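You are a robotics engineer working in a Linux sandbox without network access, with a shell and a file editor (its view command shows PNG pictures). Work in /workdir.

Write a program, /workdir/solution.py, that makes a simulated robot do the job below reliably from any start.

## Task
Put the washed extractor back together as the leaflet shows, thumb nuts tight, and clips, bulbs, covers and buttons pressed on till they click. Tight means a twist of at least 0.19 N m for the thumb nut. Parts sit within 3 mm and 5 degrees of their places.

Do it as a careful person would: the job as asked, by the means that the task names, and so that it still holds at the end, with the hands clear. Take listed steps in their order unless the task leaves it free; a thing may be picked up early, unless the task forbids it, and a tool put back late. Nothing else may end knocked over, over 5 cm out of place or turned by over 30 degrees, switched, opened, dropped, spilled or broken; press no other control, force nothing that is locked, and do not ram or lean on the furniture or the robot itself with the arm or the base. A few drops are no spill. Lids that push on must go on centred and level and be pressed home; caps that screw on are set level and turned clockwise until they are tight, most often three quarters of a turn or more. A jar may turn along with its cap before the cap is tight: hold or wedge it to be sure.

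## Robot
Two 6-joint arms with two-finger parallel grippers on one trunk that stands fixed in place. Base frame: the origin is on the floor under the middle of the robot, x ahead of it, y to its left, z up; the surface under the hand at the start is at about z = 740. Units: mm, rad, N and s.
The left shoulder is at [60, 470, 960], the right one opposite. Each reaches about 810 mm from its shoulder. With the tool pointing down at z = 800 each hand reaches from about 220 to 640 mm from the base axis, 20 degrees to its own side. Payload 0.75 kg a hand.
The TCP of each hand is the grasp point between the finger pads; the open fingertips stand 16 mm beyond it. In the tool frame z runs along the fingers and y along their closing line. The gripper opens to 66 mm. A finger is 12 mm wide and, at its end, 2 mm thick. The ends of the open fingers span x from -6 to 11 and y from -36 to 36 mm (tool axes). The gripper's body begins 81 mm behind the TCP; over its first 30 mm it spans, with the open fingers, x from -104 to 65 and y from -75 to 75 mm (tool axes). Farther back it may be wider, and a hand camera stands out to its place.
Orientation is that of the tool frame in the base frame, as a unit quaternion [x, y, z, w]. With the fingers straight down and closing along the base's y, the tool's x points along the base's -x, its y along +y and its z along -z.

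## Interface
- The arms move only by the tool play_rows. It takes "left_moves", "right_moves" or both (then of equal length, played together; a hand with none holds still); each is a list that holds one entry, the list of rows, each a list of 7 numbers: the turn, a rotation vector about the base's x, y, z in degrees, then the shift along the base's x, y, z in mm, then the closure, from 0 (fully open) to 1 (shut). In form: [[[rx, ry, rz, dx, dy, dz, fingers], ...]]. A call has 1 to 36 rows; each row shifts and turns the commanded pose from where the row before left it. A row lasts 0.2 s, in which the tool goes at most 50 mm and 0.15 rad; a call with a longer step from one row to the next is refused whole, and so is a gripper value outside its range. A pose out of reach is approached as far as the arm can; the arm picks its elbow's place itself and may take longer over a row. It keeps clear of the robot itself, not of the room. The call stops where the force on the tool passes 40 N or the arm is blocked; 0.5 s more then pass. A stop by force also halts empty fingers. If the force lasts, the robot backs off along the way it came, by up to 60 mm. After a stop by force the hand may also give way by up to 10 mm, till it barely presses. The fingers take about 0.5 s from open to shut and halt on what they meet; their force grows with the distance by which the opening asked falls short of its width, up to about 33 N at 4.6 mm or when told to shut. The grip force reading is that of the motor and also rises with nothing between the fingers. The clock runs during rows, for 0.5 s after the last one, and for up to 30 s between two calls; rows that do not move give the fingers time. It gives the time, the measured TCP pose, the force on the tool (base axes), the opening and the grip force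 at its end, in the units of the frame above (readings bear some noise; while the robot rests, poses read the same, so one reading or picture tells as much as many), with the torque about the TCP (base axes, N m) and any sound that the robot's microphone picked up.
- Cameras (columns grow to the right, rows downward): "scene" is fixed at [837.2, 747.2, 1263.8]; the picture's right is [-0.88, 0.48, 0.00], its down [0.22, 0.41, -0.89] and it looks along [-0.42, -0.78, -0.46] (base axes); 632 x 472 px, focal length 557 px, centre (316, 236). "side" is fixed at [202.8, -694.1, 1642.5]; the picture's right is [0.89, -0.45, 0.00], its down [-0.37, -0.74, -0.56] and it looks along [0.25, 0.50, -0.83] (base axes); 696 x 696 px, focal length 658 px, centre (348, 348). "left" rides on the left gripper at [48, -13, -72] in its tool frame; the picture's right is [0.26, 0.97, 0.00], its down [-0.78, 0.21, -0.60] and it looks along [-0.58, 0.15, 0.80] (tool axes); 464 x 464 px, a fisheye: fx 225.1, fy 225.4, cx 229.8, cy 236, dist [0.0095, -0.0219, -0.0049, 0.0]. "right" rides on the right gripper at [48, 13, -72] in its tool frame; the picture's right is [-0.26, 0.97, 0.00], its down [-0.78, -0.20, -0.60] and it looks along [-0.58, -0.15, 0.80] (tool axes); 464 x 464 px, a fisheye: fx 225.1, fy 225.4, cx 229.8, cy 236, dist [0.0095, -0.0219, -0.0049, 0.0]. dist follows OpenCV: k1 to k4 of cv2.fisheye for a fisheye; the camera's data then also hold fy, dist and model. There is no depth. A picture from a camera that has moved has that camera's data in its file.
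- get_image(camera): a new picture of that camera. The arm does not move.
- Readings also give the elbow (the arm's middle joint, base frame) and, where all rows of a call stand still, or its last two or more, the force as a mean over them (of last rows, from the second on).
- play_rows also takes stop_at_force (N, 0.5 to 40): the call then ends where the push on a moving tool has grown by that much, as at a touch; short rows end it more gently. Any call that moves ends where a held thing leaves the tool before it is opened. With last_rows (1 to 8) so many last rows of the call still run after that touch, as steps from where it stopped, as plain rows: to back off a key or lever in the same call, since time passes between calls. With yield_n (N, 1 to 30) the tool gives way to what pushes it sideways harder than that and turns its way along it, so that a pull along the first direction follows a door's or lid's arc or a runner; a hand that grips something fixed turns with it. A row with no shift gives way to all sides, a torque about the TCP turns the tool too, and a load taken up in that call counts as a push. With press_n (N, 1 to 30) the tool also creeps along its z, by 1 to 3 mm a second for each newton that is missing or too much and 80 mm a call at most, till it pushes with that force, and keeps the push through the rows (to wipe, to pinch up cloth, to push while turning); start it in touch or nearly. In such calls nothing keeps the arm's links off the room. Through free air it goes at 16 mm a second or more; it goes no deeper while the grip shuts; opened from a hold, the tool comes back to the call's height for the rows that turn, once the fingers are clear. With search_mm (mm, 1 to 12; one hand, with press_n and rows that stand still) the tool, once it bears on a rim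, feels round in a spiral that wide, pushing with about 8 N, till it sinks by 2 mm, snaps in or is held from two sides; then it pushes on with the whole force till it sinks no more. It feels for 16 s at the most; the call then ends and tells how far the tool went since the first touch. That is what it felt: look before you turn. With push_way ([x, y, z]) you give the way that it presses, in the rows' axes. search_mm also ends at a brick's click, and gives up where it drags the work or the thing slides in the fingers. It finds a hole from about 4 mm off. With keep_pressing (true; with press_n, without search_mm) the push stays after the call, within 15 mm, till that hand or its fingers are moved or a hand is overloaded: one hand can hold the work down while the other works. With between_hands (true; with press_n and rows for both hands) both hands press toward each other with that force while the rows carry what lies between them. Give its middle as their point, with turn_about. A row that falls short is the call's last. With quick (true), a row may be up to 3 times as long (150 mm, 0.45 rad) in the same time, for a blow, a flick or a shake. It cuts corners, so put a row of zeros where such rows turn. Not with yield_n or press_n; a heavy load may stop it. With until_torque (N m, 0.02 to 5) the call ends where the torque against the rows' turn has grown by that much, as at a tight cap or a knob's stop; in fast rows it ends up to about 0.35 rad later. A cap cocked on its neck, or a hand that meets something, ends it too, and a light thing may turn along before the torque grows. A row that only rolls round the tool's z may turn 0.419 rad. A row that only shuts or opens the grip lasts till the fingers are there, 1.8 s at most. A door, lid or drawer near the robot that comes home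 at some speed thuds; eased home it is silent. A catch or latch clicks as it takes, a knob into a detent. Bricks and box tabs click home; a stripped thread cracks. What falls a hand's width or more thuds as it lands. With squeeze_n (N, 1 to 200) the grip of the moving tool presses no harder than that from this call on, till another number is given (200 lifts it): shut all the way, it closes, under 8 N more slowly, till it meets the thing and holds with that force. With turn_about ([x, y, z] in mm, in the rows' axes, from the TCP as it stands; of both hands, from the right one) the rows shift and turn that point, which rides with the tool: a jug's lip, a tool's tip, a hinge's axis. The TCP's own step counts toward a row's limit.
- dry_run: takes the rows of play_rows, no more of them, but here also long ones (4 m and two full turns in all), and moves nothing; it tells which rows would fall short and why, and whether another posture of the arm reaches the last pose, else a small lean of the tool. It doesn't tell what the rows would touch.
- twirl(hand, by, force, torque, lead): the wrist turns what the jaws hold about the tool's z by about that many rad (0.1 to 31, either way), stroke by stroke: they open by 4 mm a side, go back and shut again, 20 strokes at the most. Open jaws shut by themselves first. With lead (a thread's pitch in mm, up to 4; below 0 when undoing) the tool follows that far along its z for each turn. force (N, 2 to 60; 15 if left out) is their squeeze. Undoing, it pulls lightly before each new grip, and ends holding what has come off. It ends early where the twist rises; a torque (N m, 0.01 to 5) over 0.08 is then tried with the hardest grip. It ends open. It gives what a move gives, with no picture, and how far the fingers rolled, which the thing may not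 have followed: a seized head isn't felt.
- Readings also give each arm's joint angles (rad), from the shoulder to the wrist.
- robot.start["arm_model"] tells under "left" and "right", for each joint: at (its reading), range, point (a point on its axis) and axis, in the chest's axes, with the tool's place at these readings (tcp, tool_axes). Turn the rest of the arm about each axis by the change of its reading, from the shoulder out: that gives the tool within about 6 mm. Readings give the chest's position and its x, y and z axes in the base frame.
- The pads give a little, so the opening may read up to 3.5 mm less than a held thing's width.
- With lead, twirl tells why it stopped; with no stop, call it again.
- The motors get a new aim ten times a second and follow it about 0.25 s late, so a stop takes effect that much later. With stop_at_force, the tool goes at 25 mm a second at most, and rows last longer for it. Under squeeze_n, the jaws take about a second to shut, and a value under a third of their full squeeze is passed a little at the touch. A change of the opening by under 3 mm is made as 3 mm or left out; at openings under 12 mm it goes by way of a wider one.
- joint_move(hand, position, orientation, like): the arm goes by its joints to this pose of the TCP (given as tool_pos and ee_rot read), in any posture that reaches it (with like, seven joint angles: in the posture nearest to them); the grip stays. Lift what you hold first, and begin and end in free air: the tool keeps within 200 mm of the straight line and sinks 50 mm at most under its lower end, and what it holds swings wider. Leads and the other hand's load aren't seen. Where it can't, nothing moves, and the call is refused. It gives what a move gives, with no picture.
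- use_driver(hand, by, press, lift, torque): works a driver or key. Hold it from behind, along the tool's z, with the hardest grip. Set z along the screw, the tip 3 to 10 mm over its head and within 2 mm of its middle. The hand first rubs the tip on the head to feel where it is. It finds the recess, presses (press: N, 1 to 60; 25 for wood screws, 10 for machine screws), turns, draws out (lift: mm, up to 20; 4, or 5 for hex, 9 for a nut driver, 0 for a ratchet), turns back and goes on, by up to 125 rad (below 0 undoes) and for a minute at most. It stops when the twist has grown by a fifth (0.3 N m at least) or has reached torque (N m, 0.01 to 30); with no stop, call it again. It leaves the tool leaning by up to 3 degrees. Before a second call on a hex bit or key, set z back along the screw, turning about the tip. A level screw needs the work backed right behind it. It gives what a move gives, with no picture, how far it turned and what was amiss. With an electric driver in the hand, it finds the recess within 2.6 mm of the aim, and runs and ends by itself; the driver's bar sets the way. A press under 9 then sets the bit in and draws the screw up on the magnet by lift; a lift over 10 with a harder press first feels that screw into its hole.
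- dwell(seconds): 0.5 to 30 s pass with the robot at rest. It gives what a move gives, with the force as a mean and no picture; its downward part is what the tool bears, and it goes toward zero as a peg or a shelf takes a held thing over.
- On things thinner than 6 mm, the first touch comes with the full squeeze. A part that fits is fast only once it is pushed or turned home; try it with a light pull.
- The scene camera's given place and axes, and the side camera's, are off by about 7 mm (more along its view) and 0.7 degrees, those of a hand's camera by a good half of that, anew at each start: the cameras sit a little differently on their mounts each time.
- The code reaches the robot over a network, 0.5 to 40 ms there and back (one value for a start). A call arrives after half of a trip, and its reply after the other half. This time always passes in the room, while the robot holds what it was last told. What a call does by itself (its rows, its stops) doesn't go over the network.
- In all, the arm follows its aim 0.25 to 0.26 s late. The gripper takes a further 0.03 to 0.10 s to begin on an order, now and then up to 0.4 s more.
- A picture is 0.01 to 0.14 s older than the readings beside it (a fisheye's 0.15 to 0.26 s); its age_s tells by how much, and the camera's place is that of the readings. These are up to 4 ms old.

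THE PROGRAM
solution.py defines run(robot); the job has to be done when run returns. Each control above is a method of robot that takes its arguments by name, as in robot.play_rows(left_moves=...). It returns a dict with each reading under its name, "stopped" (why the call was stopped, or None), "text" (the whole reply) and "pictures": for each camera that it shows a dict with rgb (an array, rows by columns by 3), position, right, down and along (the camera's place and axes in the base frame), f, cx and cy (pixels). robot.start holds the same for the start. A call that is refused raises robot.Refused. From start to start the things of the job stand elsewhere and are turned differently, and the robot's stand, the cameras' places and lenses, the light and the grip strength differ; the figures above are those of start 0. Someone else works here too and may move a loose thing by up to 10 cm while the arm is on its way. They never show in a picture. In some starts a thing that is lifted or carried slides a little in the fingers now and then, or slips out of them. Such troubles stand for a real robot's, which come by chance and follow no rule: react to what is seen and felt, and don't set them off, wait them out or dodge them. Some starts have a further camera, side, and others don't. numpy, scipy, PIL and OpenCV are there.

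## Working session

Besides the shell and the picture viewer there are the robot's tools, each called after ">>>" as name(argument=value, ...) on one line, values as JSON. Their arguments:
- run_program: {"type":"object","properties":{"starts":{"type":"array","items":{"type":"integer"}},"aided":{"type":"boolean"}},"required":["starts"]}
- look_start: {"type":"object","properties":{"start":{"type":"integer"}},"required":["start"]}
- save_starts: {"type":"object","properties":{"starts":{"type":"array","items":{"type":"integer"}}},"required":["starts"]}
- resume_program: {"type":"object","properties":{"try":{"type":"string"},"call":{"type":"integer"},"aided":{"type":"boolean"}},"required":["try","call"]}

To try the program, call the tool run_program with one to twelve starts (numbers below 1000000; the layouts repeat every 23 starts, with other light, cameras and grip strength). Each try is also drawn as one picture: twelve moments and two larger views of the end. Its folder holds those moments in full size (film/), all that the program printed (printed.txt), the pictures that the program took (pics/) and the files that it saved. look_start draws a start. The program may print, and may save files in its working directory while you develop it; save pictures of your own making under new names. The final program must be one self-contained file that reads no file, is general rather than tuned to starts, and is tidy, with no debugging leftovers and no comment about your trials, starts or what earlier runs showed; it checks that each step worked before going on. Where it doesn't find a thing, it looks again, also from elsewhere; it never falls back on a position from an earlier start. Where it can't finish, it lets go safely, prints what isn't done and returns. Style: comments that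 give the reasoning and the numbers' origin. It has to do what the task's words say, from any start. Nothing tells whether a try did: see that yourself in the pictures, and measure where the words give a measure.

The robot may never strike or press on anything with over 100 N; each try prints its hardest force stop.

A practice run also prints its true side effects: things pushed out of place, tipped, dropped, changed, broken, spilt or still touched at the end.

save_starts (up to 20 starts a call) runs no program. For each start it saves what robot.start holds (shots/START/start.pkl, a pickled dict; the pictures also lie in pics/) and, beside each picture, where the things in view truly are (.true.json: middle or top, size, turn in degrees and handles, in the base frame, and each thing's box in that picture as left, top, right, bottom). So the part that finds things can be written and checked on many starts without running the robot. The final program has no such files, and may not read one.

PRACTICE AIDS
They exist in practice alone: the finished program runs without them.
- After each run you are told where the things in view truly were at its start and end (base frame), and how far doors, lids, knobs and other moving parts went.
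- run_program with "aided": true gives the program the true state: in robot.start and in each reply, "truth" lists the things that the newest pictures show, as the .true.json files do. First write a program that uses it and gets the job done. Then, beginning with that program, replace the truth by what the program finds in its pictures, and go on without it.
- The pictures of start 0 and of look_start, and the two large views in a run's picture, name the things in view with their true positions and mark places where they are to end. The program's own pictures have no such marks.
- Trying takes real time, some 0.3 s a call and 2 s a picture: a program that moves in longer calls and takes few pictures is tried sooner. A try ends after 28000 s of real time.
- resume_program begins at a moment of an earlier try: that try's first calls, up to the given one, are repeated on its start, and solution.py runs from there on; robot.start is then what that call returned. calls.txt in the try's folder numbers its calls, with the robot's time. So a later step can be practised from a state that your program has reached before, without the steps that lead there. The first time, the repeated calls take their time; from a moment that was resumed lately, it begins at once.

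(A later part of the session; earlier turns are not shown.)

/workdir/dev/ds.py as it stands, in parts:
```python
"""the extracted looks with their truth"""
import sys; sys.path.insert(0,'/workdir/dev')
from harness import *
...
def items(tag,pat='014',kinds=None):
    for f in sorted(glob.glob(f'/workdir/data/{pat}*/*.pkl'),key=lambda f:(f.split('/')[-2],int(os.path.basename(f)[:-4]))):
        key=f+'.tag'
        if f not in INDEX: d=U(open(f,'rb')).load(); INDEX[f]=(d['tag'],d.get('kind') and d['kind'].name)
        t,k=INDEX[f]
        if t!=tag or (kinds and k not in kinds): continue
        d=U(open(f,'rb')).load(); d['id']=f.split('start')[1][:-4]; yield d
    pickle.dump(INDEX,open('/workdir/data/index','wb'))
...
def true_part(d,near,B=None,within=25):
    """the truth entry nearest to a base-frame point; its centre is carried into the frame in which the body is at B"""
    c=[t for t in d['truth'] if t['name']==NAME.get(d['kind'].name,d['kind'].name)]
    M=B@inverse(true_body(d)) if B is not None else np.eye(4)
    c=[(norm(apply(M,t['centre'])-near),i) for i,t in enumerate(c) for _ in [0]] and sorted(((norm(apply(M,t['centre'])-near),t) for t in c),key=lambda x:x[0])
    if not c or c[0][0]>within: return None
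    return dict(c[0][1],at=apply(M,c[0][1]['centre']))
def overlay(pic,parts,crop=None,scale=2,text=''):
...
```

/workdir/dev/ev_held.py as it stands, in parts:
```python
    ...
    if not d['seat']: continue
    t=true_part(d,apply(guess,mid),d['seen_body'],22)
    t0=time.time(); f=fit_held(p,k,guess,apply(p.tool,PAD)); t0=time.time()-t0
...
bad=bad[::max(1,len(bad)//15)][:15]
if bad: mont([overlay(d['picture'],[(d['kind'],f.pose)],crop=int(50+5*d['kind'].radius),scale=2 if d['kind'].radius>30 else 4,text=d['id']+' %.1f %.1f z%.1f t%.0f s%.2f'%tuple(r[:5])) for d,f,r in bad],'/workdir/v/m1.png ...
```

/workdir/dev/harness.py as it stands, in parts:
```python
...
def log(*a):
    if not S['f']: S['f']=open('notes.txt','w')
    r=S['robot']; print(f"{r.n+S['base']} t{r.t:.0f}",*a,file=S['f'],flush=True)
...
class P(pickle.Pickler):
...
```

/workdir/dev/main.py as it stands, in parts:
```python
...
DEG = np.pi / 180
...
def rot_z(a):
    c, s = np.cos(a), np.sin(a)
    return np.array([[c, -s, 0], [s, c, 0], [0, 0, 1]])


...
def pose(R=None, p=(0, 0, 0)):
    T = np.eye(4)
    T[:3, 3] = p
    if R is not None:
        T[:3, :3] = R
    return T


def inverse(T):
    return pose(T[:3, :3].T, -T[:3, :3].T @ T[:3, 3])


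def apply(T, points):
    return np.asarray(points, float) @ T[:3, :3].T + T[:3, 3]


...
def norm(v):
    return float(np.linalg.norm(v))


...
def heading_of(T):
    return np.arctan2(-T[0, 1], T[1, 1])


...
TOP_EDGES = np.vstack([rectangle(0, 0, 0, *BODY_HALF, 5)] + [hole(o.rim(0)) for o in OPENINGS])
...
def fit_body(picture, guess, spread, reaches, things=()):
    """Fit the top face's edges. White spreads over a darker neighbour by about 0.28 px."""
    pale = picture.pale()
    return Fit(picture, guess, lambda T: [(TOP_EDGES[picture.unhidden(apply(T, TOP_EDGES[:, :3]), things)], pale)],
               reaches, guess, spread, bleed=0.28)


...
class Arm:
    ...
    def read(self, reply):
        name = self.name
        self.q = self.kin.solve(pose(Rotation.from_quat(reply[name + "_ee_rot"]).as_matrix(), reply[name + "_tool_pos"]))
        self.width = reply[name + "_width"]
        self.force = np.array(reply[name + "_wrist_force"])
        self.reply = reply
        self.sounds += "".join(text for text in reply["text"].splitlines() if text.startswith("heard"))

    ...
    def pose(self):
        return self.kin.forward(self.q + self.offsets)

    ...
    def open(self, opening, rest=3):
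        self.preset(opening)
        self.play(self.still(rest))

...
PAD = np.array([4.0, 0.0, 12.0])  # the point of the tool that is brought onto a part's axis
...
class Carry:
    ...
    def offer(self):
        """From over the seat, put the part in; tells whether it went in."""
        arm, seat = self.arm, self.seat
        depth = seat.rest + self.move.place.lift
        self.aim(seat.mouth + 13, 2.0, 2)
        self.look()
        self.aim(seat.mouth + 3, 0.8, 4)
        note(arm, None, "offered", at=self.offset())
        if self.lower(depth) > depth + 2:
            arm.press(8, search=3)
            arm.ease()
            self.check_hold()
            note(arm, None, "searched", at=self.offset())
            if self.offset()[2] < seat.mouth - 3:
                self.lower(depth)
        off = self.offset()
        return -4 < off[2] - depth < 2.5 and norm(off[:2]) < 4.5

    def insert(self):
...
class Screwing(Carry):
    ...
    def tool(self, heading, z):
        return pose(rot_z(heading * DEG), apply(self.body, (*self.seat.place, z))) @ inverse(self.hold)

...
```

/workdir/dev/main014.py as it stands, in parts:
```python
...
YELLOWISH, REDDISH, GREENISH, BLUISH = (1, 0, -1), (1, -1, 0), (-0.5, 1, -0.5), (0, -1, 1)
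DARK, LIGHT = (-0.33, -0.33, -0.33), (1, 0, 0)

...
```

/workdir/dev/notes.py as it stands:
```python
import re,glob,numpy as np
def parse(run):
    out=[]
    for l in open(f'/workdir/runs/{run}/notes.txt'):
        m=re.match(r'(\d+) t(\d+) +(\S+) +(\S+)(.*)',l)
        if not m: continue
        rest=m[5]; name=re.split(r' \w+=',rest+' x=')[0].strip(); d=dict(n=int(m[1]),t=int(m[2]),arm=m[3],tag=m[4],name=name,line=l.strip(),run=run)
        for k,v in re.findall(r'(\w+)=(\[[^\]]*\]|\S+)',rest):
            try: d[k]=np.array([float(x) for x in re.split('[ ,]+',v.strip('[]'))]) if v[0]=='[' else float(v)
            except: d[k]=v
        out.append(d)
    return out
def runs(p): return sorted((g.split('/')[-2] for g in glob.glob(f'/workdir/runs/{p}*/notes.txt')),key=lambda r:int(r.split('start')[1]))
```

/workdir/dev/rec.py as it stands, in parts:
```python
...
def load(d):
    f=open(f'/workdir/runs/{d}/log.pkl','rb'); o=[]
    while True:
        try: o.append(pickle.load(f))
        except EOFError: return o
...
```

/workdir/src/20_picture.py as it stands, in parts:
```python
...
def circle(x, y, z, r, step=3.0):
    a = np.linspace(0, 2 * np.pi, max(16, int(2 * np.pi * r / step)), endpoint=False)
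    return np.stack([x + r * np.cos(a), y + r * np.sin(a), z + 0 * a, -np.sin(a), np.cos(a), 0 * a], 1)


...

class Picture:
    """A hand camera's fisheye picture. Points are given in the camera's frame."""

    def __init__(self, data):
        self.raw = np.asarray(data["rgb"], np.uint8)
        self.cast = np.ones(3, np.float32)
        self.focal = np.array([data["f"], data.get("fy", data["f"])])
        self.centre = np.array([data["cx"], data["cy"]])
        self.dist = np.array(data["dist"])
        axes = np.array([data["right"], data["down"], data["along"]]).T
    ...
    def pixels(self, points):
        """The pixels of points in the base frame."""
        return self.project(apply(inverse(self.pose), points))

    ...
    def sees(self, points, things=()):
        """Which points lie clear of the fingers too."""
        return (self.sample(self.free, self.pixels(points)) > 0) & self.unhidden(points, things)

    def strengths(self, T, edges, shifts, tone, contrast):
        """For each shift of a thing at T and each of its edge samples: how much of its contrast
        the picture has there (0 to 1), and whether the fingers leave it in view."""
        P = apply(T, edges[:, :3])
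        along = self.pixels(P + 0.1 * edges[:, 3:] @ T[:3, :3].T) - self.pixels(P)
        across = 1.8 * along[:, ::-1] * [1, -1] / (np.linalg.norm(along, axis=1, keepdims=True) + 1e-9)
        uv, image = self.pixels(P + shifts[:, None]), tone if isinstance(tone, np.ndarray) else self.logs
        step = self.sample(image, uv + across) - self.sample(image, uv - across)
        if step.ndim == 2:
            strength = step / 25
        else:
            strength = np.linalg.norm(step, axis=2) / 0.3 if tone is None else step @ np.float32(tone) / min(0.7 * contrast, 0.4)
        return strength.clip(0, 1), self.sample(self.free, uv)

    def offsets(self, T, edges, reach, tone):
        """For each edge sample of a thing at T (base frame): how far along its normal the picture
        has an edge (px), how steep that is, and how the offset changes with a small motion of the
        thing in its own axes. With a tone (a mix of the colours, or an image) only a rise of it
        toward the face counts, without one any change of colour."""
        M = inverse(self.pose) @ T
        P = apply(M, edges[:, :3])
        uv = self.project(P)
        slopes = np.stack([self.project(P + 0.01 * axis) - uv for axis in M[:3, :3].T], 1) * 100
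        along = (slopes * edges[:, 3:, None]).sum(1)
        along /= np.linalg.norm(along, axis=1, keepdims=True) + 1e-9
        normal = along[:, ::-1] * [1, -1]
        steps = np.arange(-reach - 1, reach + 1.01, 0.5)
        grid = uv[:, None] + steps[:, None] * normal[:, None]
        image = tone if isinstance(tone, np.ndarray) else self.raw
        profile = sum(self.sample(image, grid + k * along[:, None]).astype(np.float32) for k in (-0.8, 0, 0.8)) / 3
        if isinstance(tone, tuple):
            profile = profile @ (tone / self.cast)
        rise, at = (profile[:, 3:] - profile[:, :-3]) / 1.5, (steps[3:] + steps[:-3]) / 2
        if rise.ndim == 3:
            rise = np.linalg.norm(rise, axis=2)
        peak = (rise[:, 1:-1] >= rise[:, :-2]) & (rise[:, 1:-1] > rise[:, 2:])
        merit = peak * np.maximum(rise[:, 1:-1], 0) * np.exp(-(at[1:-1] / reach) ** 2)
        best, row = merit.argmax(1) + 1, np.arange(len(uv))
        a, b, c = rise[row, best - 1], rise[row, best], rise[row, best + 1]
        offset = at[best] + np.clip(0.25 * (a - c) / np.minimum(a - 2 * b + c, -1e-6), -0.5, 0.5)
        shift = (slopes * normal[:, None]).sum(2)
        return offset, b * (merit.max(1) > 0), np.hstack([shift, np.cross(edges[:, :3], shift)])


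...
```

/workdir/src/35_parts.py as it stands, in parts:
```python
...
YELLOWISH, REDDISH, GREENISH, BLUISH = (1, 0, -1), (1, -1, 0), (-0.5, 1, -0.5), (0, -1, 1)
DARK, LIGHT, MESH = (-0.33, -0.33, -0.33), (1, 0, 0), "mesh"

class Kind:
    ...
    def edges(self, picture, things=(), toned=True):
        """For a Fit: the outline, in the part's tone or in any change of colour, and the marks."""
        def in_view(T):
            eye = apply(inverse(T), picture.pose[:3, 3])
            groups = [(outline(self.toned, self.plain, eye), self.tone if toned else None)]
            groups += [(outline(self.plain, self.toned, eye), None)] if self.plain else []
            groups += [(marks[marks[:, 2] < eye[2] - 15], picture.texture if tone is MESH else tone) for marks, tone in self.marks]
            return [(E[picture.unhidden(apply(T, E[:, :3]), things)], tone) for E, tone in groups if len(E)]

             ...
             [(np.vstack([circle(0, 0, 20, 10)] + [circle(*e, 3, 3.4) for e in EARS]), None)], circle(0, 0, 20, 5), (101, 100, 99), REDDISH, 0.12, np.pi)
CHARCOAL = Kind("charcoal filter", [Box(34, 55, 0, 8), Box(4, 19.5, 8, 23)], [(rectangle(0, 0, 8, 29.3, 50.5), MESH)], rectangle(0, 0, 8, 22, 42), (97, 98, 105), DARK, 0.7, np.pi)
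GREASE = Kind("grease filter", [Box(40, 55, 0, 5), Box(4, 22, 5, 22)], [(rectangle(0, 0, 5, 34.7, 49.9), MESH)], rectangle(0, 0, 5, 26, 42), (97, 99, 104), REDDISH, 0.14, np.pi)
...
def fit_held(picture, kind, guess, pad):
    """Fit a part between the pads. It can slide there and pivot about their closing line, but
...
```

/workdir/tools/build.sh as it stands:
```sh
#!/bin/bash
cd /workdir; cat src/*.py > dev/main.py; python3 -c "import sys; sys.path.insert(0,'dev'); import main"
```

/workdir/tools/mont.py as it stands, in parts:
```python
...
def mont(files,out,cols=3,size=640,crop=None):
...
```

View /workdir/v/m2.png

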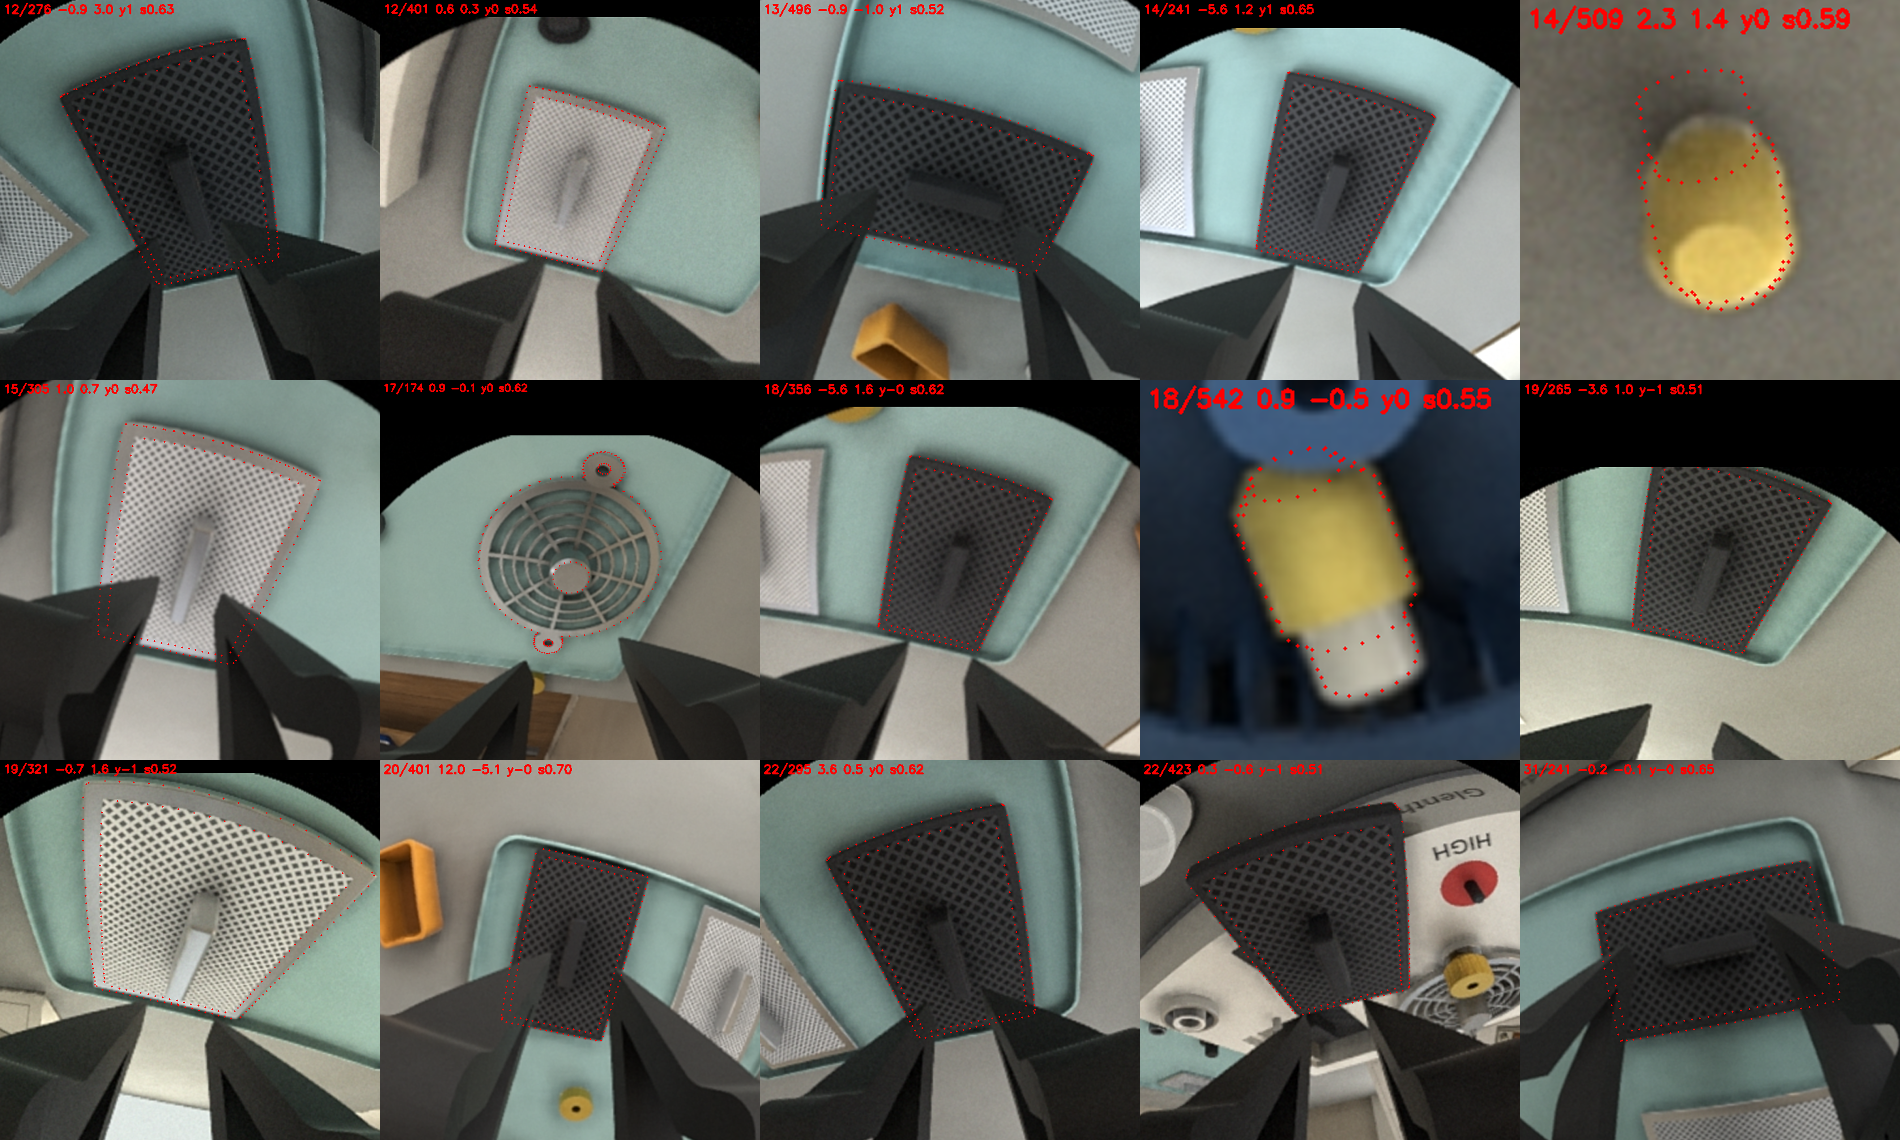

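```bash
cd /workdir; python - <<'E'
p='src/20_picture.py'; s=open(p).read()
s=s.replace('''class Picture:
    """A hand''','''MESH = "mesh"  # as a tone: the picture's texture


class Picture:
    """A hand''')
s=s.replace("uv, image = self.pixels(P + shifts[:, None]), tone if isinstance(tone, np.ndarray) else self.logs","uv, image = self.pixels(P + shifts[:, None]), self.texture if tone is MESH else self.logs")
s=s.replace("        if step.ndim == 2:\n","        if tone is MESH:\n")
s=s.replace("image = tone if isinstance(tone, np.ndarray) else self.raw","image = tone if isinstance(tone, np.ndarray) else self.texture if tone is MESH else self.raw")
s=s.replace("        return offset, b * (merit.max(1) > 0), np.hstack([shift, np.cross(edges[:, :3], shift)])","        sharp = 0.45 if tone is MESH else 1  # a mesh's border is ragged\n        return sharp * offset, b * (merit.max(1) > 0), sharp * np.hstack([shift, np.cross(edges[:, :3], shift)])")
open(p,'w').write(s)
p='src/35_parts.py'; s=open(p).read()
s=s.replace("picture.texture if tone is MESH else tone","tone").replace("DARK, LIGHT, MESH = (-0.33, -0.33, -0.33), (1, 0, 0), \"mesh\"","DARK, LIGHT = (-0.33, -0.33, -0.33), (1, 0, 0)")
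open(p,'w').write(s)
E
bash tools/build.sh
cat > /tmp/a.py <<'E'
import sys; sys.path.insert(0,'/workdir/dev')
from ds import *
ims=[];last=None;out=[]
for d in items('sight',kinds=['charcoal filter']):
    k,p=d['kind'],d['picture']; g=p.tool@d['hold']
    if not d['seat'] or d['id'][:2] in('22','31'): continue
    f=fit_held(p,k,g,apply(p.tool,PAD)); f=fit_held(p,k,f.pose,apply(p.tool,PAD))
    b=fit_body(p,d['seen_body'],[3]*3+[.4*DEG]*3,(7,4,3,2,2),[(k.solids,f.pose)]+[(a.solids,T) for a,T in d['parts']])
    t=true_part(d,apply(g,(0,0,11.5)),b.pose,22)
    if not t: continue
    e=rot_z(-heading_of(p.tool))@(apply(f.pose,(0,0,11.5))-t['at']); out.append(f"{d['id']}{d['arm'][0]} {e[0]:.1f},{e[2]:.1f} T{t['tilt']} s{f.support:.1f} b{b.count}")
    if abs(e[0])>2.3: im=overlay(p,[(k,f.pose)],scale=3); P=apply(b.pose,TOP_EDGES[:,:3]); [cv2.circle(im,tuple(((u+.5)*3-.5).round().astype(int)),2,(0,200,0),-1) for u in p.pixels(P[p.sees(P)])]; im=im[:1050].copy(); cv2.putText(im,out[-1],(5,40),0,1.3,(0,0,255),3); ims.append(im)
print(' | '.join(out)); mont(ims[::max(1,len(ims)//4)][:4],'/workdir/v/m1.png',2,950)
E
python /tmp/a.py
```

```text
12/282r 0.8,0.7 T1 s0.6 b95 | 12/285r 0.5,2.3 T0 s0.6 b95 | 12/312l 1.7,0.3 T1 s0.8 b304 | 12/314l -1.5,2.1 T1 s0.7 b291 | 12/325l -0.6,-0.6 T19 s0.7 b299 | 12/337l -4.1,-1.6 T12 s0.7 b303 | 12/350l 0.6,-0.0 T14 s0.8 b138 | 12/388l 0.7,0.9 T2 s0.8 b124 | 12/390l 0.9,0.6 T2 s0.7 b107 | 13/370l 4.4,-3.3 T2 s0.7 b126 | 13/374l -0.6,-0.1 T2 s0.6 b75 | 13/389l 1.2,0.2 T19 s0.6 b65 | 13/405l 0.7,1.3 T18 s0.5 b66 | 13/418l -6.9,0.4 T20 s0.6 b0 | 13/432l 0.6,-0.8 T6 s0.7 b180 | 13/435l -0.1,1.4 T0 s0.7 b188 | 13/448l -0.8,2.0 T18 s0.6 b185 | 13/463l 0.5,5.6 T19 s0.6 b179 | 13/476l -3.1,-4.8 T21 s0.5 b0 | 13/514r 2.3,2.0 T1 s0.6 b89 | 13/517r 2.7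,-0.5 T0 s0.6 b114 | 13/537l 1.2,3.2 T2 s0.6 b82 | 13/539l 2.7,0.6 T1 s0.6 b116 | 14/225r 1.7,1.5 T1 s0.7 b112 | 14/227r 1.0,-0.3 T1 s0.6 b88 | 14/248l 1.0,0.6 T1 s0.6 b96 | 14/251l 1.2,-0.4 T0 s0.6 b95 | 15/246r -0.4,-0.1 T0 s0.6 b81 | 15/248r -0.5,0.4 T1 s0.6 b65 | 15/271l -0.2,-0.2 T1 s0.7 b83 | 15/273l -1.6,0.5 T0 s0.8 b87 | 16/264l -0.1,1.5 T4 s0.7 b212 | 16/267l -0.7,-0.4 T0 s0.7 b205 | 16/294r 1.2,2.4 T4 s0.7 b84 | 16/296r 1.3,0.1 T1 s0.6 b86 | 17/256r -0.8,0.5 T1 s0.6 b56 | 17/258r 0.2,2.9 T1 s0.7 b61 | 17/303r 1.9,0.2 T1 s0.6 b156 | 17/305r -3.5,2.0 T1 s0.6 b166 | 18/339r 0.2,0.1 T0 s0.7 b104 | 18/341r 0.6,0.3 T1 s0.6 b65 | 18/363l 1.9,0.3 T1 s0.7 b99 | 18/367l -1.5,0.9 T1 s0.6 b91 | 19/241r 0.6,0.0 T1 s0.7 b79 | 19/243r -0.2,1.5 T1 s0.7 b75 | 19/281l 0.3,1.2 T1 s0.6 b52 | 19/285l 3.0,0.4 T1 s0.5 b102 | 20/273r -2.1,3.6 T1 s0.7 b105 | 20/276r -2.8,0.6 T0 s0.6 b76 | 20/289r -2.3,0.2 T19 s0.6 b90 | 20/302r -6.8,-3.6 T19 s0.5 b79 | 20/315r 1.4,0.9 T19 s0.7 b32 | 20/330r 0.6,1.3 T0 s0.7 b179 | 20/332r 0.3,1.0 T1 s0.7 b147 | 20/351l -1.8,3.9 T1 s0.7 b75 | 20/354l -0.4,0.3 T1 s0.6 b115 | 20/372l 0.2,-1.0 T17 s0.6 b96 | 20/387l -6.5,-1.3 T6 s0.5 b94 | 20/394l -10.4,-5.0 T3 s0.6 b0 | 20/408l -0.1,1.7 T2 s0.7 b273 | 20/411l 0.5,0.9 T1 s0.7 b264 | 21/247r 0.9,1.7 T1 s0.7 b80 | 21/250r 0.7,0.1 T1 s0.7 b65 | 21/270l 2.7,-0.6 T2 s0.7 b115 | 21/274l 0.2,0.2 T1 s0.7 b99
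```

View /workdir/v/m1.png

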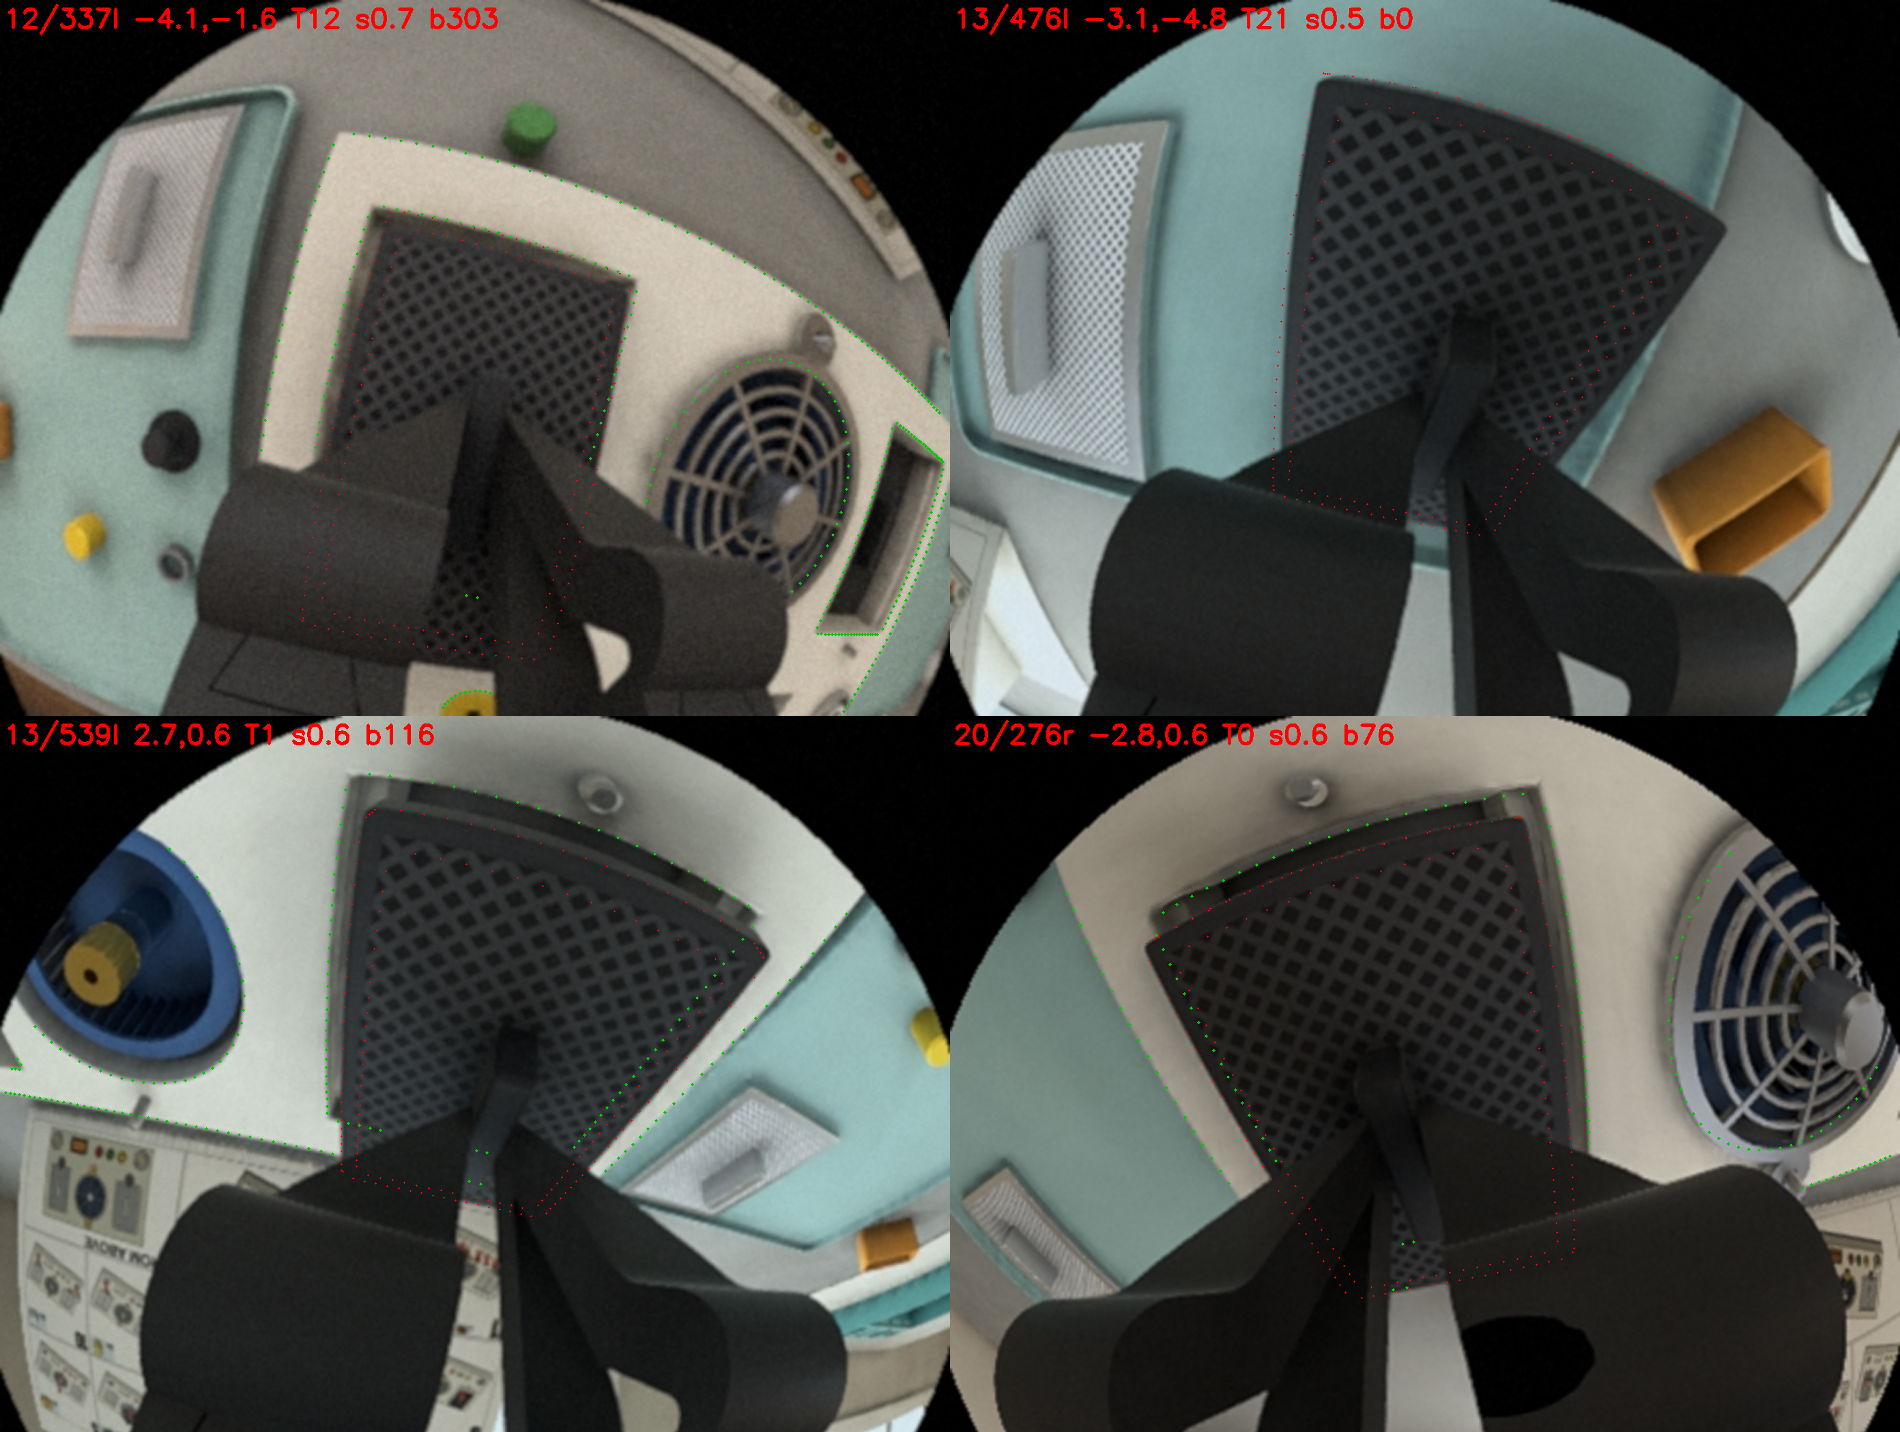

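```bash
cd /workdir; cat dev/rec.py | head -30; cat > /tmp/a.py <<'E'
import sys,pickle; sys.path.insert(0,'/workdir/dev')
import numpy as np
np.set_printoptions(precision=1,suppress=True)
f=open('/workdir/runs/014_start17/log.pkl','rb'); L=[]
try:
    while len(L)<330:
        e=pickle.load(f); r=e[2]; ages=[p.get('age_s') for p in r.get('pictures',{}).values()]; r.pop('pictures',None); L.append((e[0],e[1],r,ages))
except EOFError: pass
for n in range(296,322):
    name,kw,r,ages=L[n]; rows=kw.get('right_moves',[[]])[0] if isinstance(kw,dict) else []
    print(n,name,len(rows),np.sum(rows,0)[3:6] if len(rows) else '',round(r['time_s'],2),r.get('right_tool_pos'),ages)
E
python /tmp/a.py
```

```text
import pickle,time,numpy as np
class Rec:
    """logging proxy: replies (without pixels) go to log.pkl, one pickle per call"""
    def __init__(s,robot,echo=False):
        s.r=robot; s.start=robot.start; s.Refused=robot.Refused; s.f=open('log.pkl','wb'); s.n=0; s.echo=echo; s.truth=robot.start.get('truth'); s.t=0; s.tag=''
        pickle.dump(('start',{},robot.start,''),s.f)
    def __getattr__(s,name):
        def call(**kw):
            r=getattr(s.r,name)(**kw); s.n+=1; s.t=r.get('time_s',s.t)
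            if r.get('truth'): s.truth=r['truth']
            pickle.dump((name,kw,{k:v for k,v in r.items() if k!="text" or name!="get_image"},s.tag),s.f); s.f.flush()
            if name!='get_image':
                ex=[l for l in r['text'].split('\n') if not l.startswith(('time_s','left_','right_','chest','left joints','right joints'))]
                if ex and s.echo: print(f'   [{s.n} {name} t={s.t}]',' | '.join(ex))
            return r
        return call
def load(d):
    f=open(f'/workdir/runs/{d}/log.pkl','rb'); o=[]
    while True:
        try: o.append(pickle.load(f))
        except EOFError: return o
class Replay:
    """gives the logged replies in order, whatever is asked"""
    def __init__(s,run):
        s.L=load(run); s.start=s.L[0][2]; s.i=0; s.Refused=RuntimeError; s.tag=''
    def __getattr__(s,name):
        def call(**kw):
            s.i+=1
            while s.L[s.i][0]!=name: s.i+=1
            return s.L[s.i][2]Traceback (most recent call last):
  File "/tmp/a.py", line 11, in <module>
    print(n,name,len(rows),np.sum(rows,0)[3:6] if len(rows) else '',round(r['time_s'],2),r.get('right_tool_pos'),ages)
                                                                          ~^^^^^^^^^^
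KeyError: 'time_s'
```

```bash
cd /workdir; sed -i "s/round(r\['time_s'\],2)/r.get('time_s')/; s/^for n in range(296,322):/print(L[303][0],L[303][2].keys())\nfor n in range(296,314):/" /tmp/a.py; python /tmp/a.py
cat > /tmp/b.py <<'E'
import sys; sys.path.insert(0,'/workdir/dev')
from ds import *
f=open('/workdir/runs/014_start17/log.pkl','rb'); D=[]; prev=None
a=Arm.__new__(Arm)
try:
    for n in range(700):
        e=pickle.load(f); r=e[2]
        if n==0: st=r; M={s:inverse(pose(Rotation.from_quat(r[s+'_ee_rot']).as_matrix(),r[s+'_tool_pos']))@Picture(r['pictures'][s]).given for s in('left','right')}
        if e[0]=='get_image':
            s=e[1]['camera']; p=r['pictures'][s]
            if n==303: print({k:v for k,v in p.items() if k!='rgb'})
            T=Picture(p).given@inverse(M[s]); D.append(T[:3,3]-prev[s+'_tool_pos'])
        else: prev=r
except EOFError: pass
D=np.array(D); print(len(D),np.percentile(np.linalg.norm(D,axis=1),[25,50,75,90,99]))
E
python /tmp/b.py
```

```text
get_image dict_keys(['stopped', 'taken', 'truth'])
296 get_image 0  None None [0.153]
297 play_rows 4 [ -3.8   0.5 -24.2] 462.2 [350.5, 21.5, 776.8] []
298 play_rows 2 [-3.9  2.2 -1.9] 463.2 [348.3, 20.2, 772.9] []
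299 play_rows 2 [2.2 1.6 4.6] 464.1 [348.4, 21.1, 773.4] []
300 play_rows 4 [0. 0. 0.] 465.6 [348.5, 21.6, 773.5] []
301 play_rows 3 [ 1.1 -1.2 35.5] 466.7 [348.2, 19.7, 798.8] []
302 play_rows 12 [207.5 -48.5  36.8] 469.6 [556.5, -26.2, 847.6] []
303 get_image 0  None None [0.158]
304 play_rows 3 [ -2.5   3.2 -12.1] 470.8 [554.6, -23.7, 832.8] []
305 get_image 0  None None [0.166]
306 play_rows 2 [ 0.4  1.  -6.4] 471.8 [555.6, -22.4, 830.2] []
307 play_rows 2 [-0.8 -0.  -4. ] 472.7 [555.3, -22.2, 826.0] []
308 play_rows 2 [-0.6 -0.2 -8. ] 473.6 [554.5, -21.9, 819.2] []
309 play_rows 2 [ 0.1 -0.4 -8. ] 474.5 [554.6, -22.3, 810.7] []
310 play_rows 2 [ 0.1 -0.  -8. ] 475.5 [554.2, -21.7, 800.6] []
311 play_rows 3 [0. 0. 0.] 476.6 [553.6, -22.1, 799.1] []
312 play_rows 3 [ 3.8  4.  57.5] 477.7 [553.5, -20.5, 833.2] []
313 get_image 0  None None [0.172]
{'position': array([474.7, -20. , 880.2]), 'right': array([0.1, 1. , 0.1]), 'down': array([ 0.3, -0.1,  0.9]), 'along': array([ 0.9, -0.1, -0.3]), 'f': 225.1, 'cx': 229.8, 'cy': 236.0, 'fy': 225.4, 'dist': array([ 0., -0., -0.,  0.]), 'model': 'fisheye', 'age_s': 0.158}
119 [0.3 0.4 0.6 0.9 1.8]
```

```bash
cd /workdir; cat > /tmp/a.py <<'E'
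import sys; sys.path.insert(0,'/workdir/dev')
from notes import *
import collections
out=collections.defaultdict(list); texts=collections.Counter()
for r in runs('014'):
    N=parse(r); cur=None
    for i,d in enumerate(N):
        if d['tag']=='MOVE': cur=dict(k=d['name'],s='',r=r[9:]); d['to']=='seat' if isinstance(d['to'],str) else None; isinstance(d['to'],str) and out[d['name']].append(cur)
        elif cur is None: continue
        elif d['tag']=='offered': cur['s']+='o'
        elif d['tag']=='searched': cur['s']+='S%.0f'%d['at'][2]
        elif d['tag']=='pressed': cur['s']+='p'
        elif d['tag']=='AGAIN': cur['s']+='A'
        elif d['tag']=='>':
            t=d['line']
            if 'snap' in t: cur['s']+='!'
            if 'heard: pop' in t: cur['s']+='?'
            if 'sank' in t or 'went' in t: texts[re.sub(r'-?[\d.]+','#',t.split('>')[1])[:150]]+=1
for k,v in out.items(): print(k,' '.join(c['r']+':'+c['s'] for c in v if c['s']))
for t,n in texts.most_common(8): print(n,t)
E
python /tmp/a.py
```

```text
impeller 12:o 13:oS-36oS-36oS-36 13:oS-35 14:o 15:oS-39 16:oS-36 17:o 19:o 20:o 21:o 31:o
thumb nut 12:o 12:o 13:o 13:o 14:oS-12 14:oS6 15:o 15:o 16:o 16:o 17:o 17:oS6 18:o 18:o 19:oS-15 19:o 20:o 20:o 21:o 21:o 22:o 22:o 31:o 31:o
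guard 12:oS2 14:o 15:o 16:o 17:o 18:oS8oS7oS4 18:oS3 19:o 20:oS1 21:o 22:o 31:o
charcoal filter 12:oS-30 12:oS-18oS-33oS-31 12:o 13:oS-19oS-19oS-18 13:oS-16oS-12oS-11 13:o 13:o 14:oS-32 14:o 15:o 15:o 16:o 16:o 17:oS-25 17:o 18:oS-30 18:o 19:o 19:o 20:oS-18oS-18oS-21 20:o 20:oS-19oS-26oS-6 20:o 21:o 21:o 22:o 22:oS16oS10oS-7 22:oS4oS3oS5 22:oS1oS-2oS1 22:oS5oS5oS7 22:oS13oS-0oS1 22:oS5oS5oS3 22:oS13oS-7oS-1 22:oS2oS6oS4 22:oS-5oS3oS6 22:oS13oS16oS8 22:oS10oS-8oS-2 31:oS-30
grease filter 12:o 12:o 13:o 13:o 14:o 14:o 15:o 15:oS-6 16:o 16:o 17:o 18:o 18:oS-4oS-4oS1 18:o 19:o 19:o 20:o 20:o 21:o 21:o 22:o 31:oS11oS12oS8 31:oS1oS5oS6 31:oS4oS0oS-2 31:oS-0oS-2oS-3 31:oS-4oS7oS4 31:oS-3oS-3oS10 31:oS1oS-11o 31:oS4oS1oS-1 31:oS8oS-5o 31:oS0oS4oS5 31:oS1oS-0oS-2 31:oS-1oS4oS-9 31:o
clip 12:op 12:oS3p 13:op 13:op 14:op 14:op 15:op 15:op 16:op 16:op 18:op 18:op 19:op 19:oS-2 20:op 20:op 21:op 21:op 22:op 22:oS11oS12oS12 31:oS5oS5oS6 31:oS7oS-1p 31:op
bulb 12:oS-4oS-4oAppAop 12:oS1AppAoS-3op 13:oS-3oS-2Ap 14:oAp 14:o 15:oS-3oAp 16:oAppAoppAooop 16:oS8oS3oS6 16:oAppAop 18:oS3A 18:oAppAop 19:oS6oS6oS-3 19:oS7oS8oAp 19:oS-2AppAoppAopp 20:oS8oS4oAppAop 20:oS7oS-1Ap 21:oS-2Ap 21:oAp 22:oS6oS5oS5 22:oS5oS-5oS5 22:oS6oAp 31:oS-4oS-4oAp 31:oS2AppAop
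lamp cover 12:op 12:oS3p 13:oS-1p 13:op 14:oppAp 14:oS-2p 15:o 15:op 16:oS1p 16:oS0p 18:oppAp 18:op 19:op 19:opp 20:op 20:oS-0p 21:op 21:opp 22:oS1pp 31:oppAppAoS4oS3ppAopp
grease cup 12:oS-16 13:o 14:oS-4oS-14oS-13 14:o 15:o 16:oS-8oS-10oS-2 16:oS-20 18:oS-1oS-1oS-1 18:oS-15oS-15oS-15 19:o 20:oS-10oS-10oS-12 20:oS-15oS-10oS-11 20:oS-18 21:oS-21oS-10oS-11 21:oS-16 22:oS-9oS-9oS-9 22:o 31:oS-11
red button 12:op 13:op 14:op 15:op 16:op 18:op 19:op 20:op 21:op 22:op 31:op
yellow button 12:op 13:op 14:op 15:oS-5op 16:op 18:oS-4op 19:op 20:op 21:oop 22:op 31:op
green button 13:op 14:op 15:op 16:op 18:oS10oS9oS10 20:op 21:op 22:op 31:op
```

```bash
cd /workdir; ls; wc -l src/*; cat tools/build.sh
```

```text
data
dev
pics
runs
shots
solution.py
src
start0
tools
v
  196 src/10_geometry.py
  254 src/20_picture.py
   77 src/30_body.py
  228 src/35_parts.py
  203 src/40_arm.py
   72 src/60_survey.py
   98 src/65_scene.py
  166 src/70_plan.py
  178 src/72_planner.py
   31 src/75_steps.py
  250 src/80_carry.py
  170 src/90_job.py
 1923 total
#!/bin/bash
cd /workdir; cat src/*.py > dev/main.py; python3 -c "import sys; sys.path.insert(0,'dev'); import main"
```

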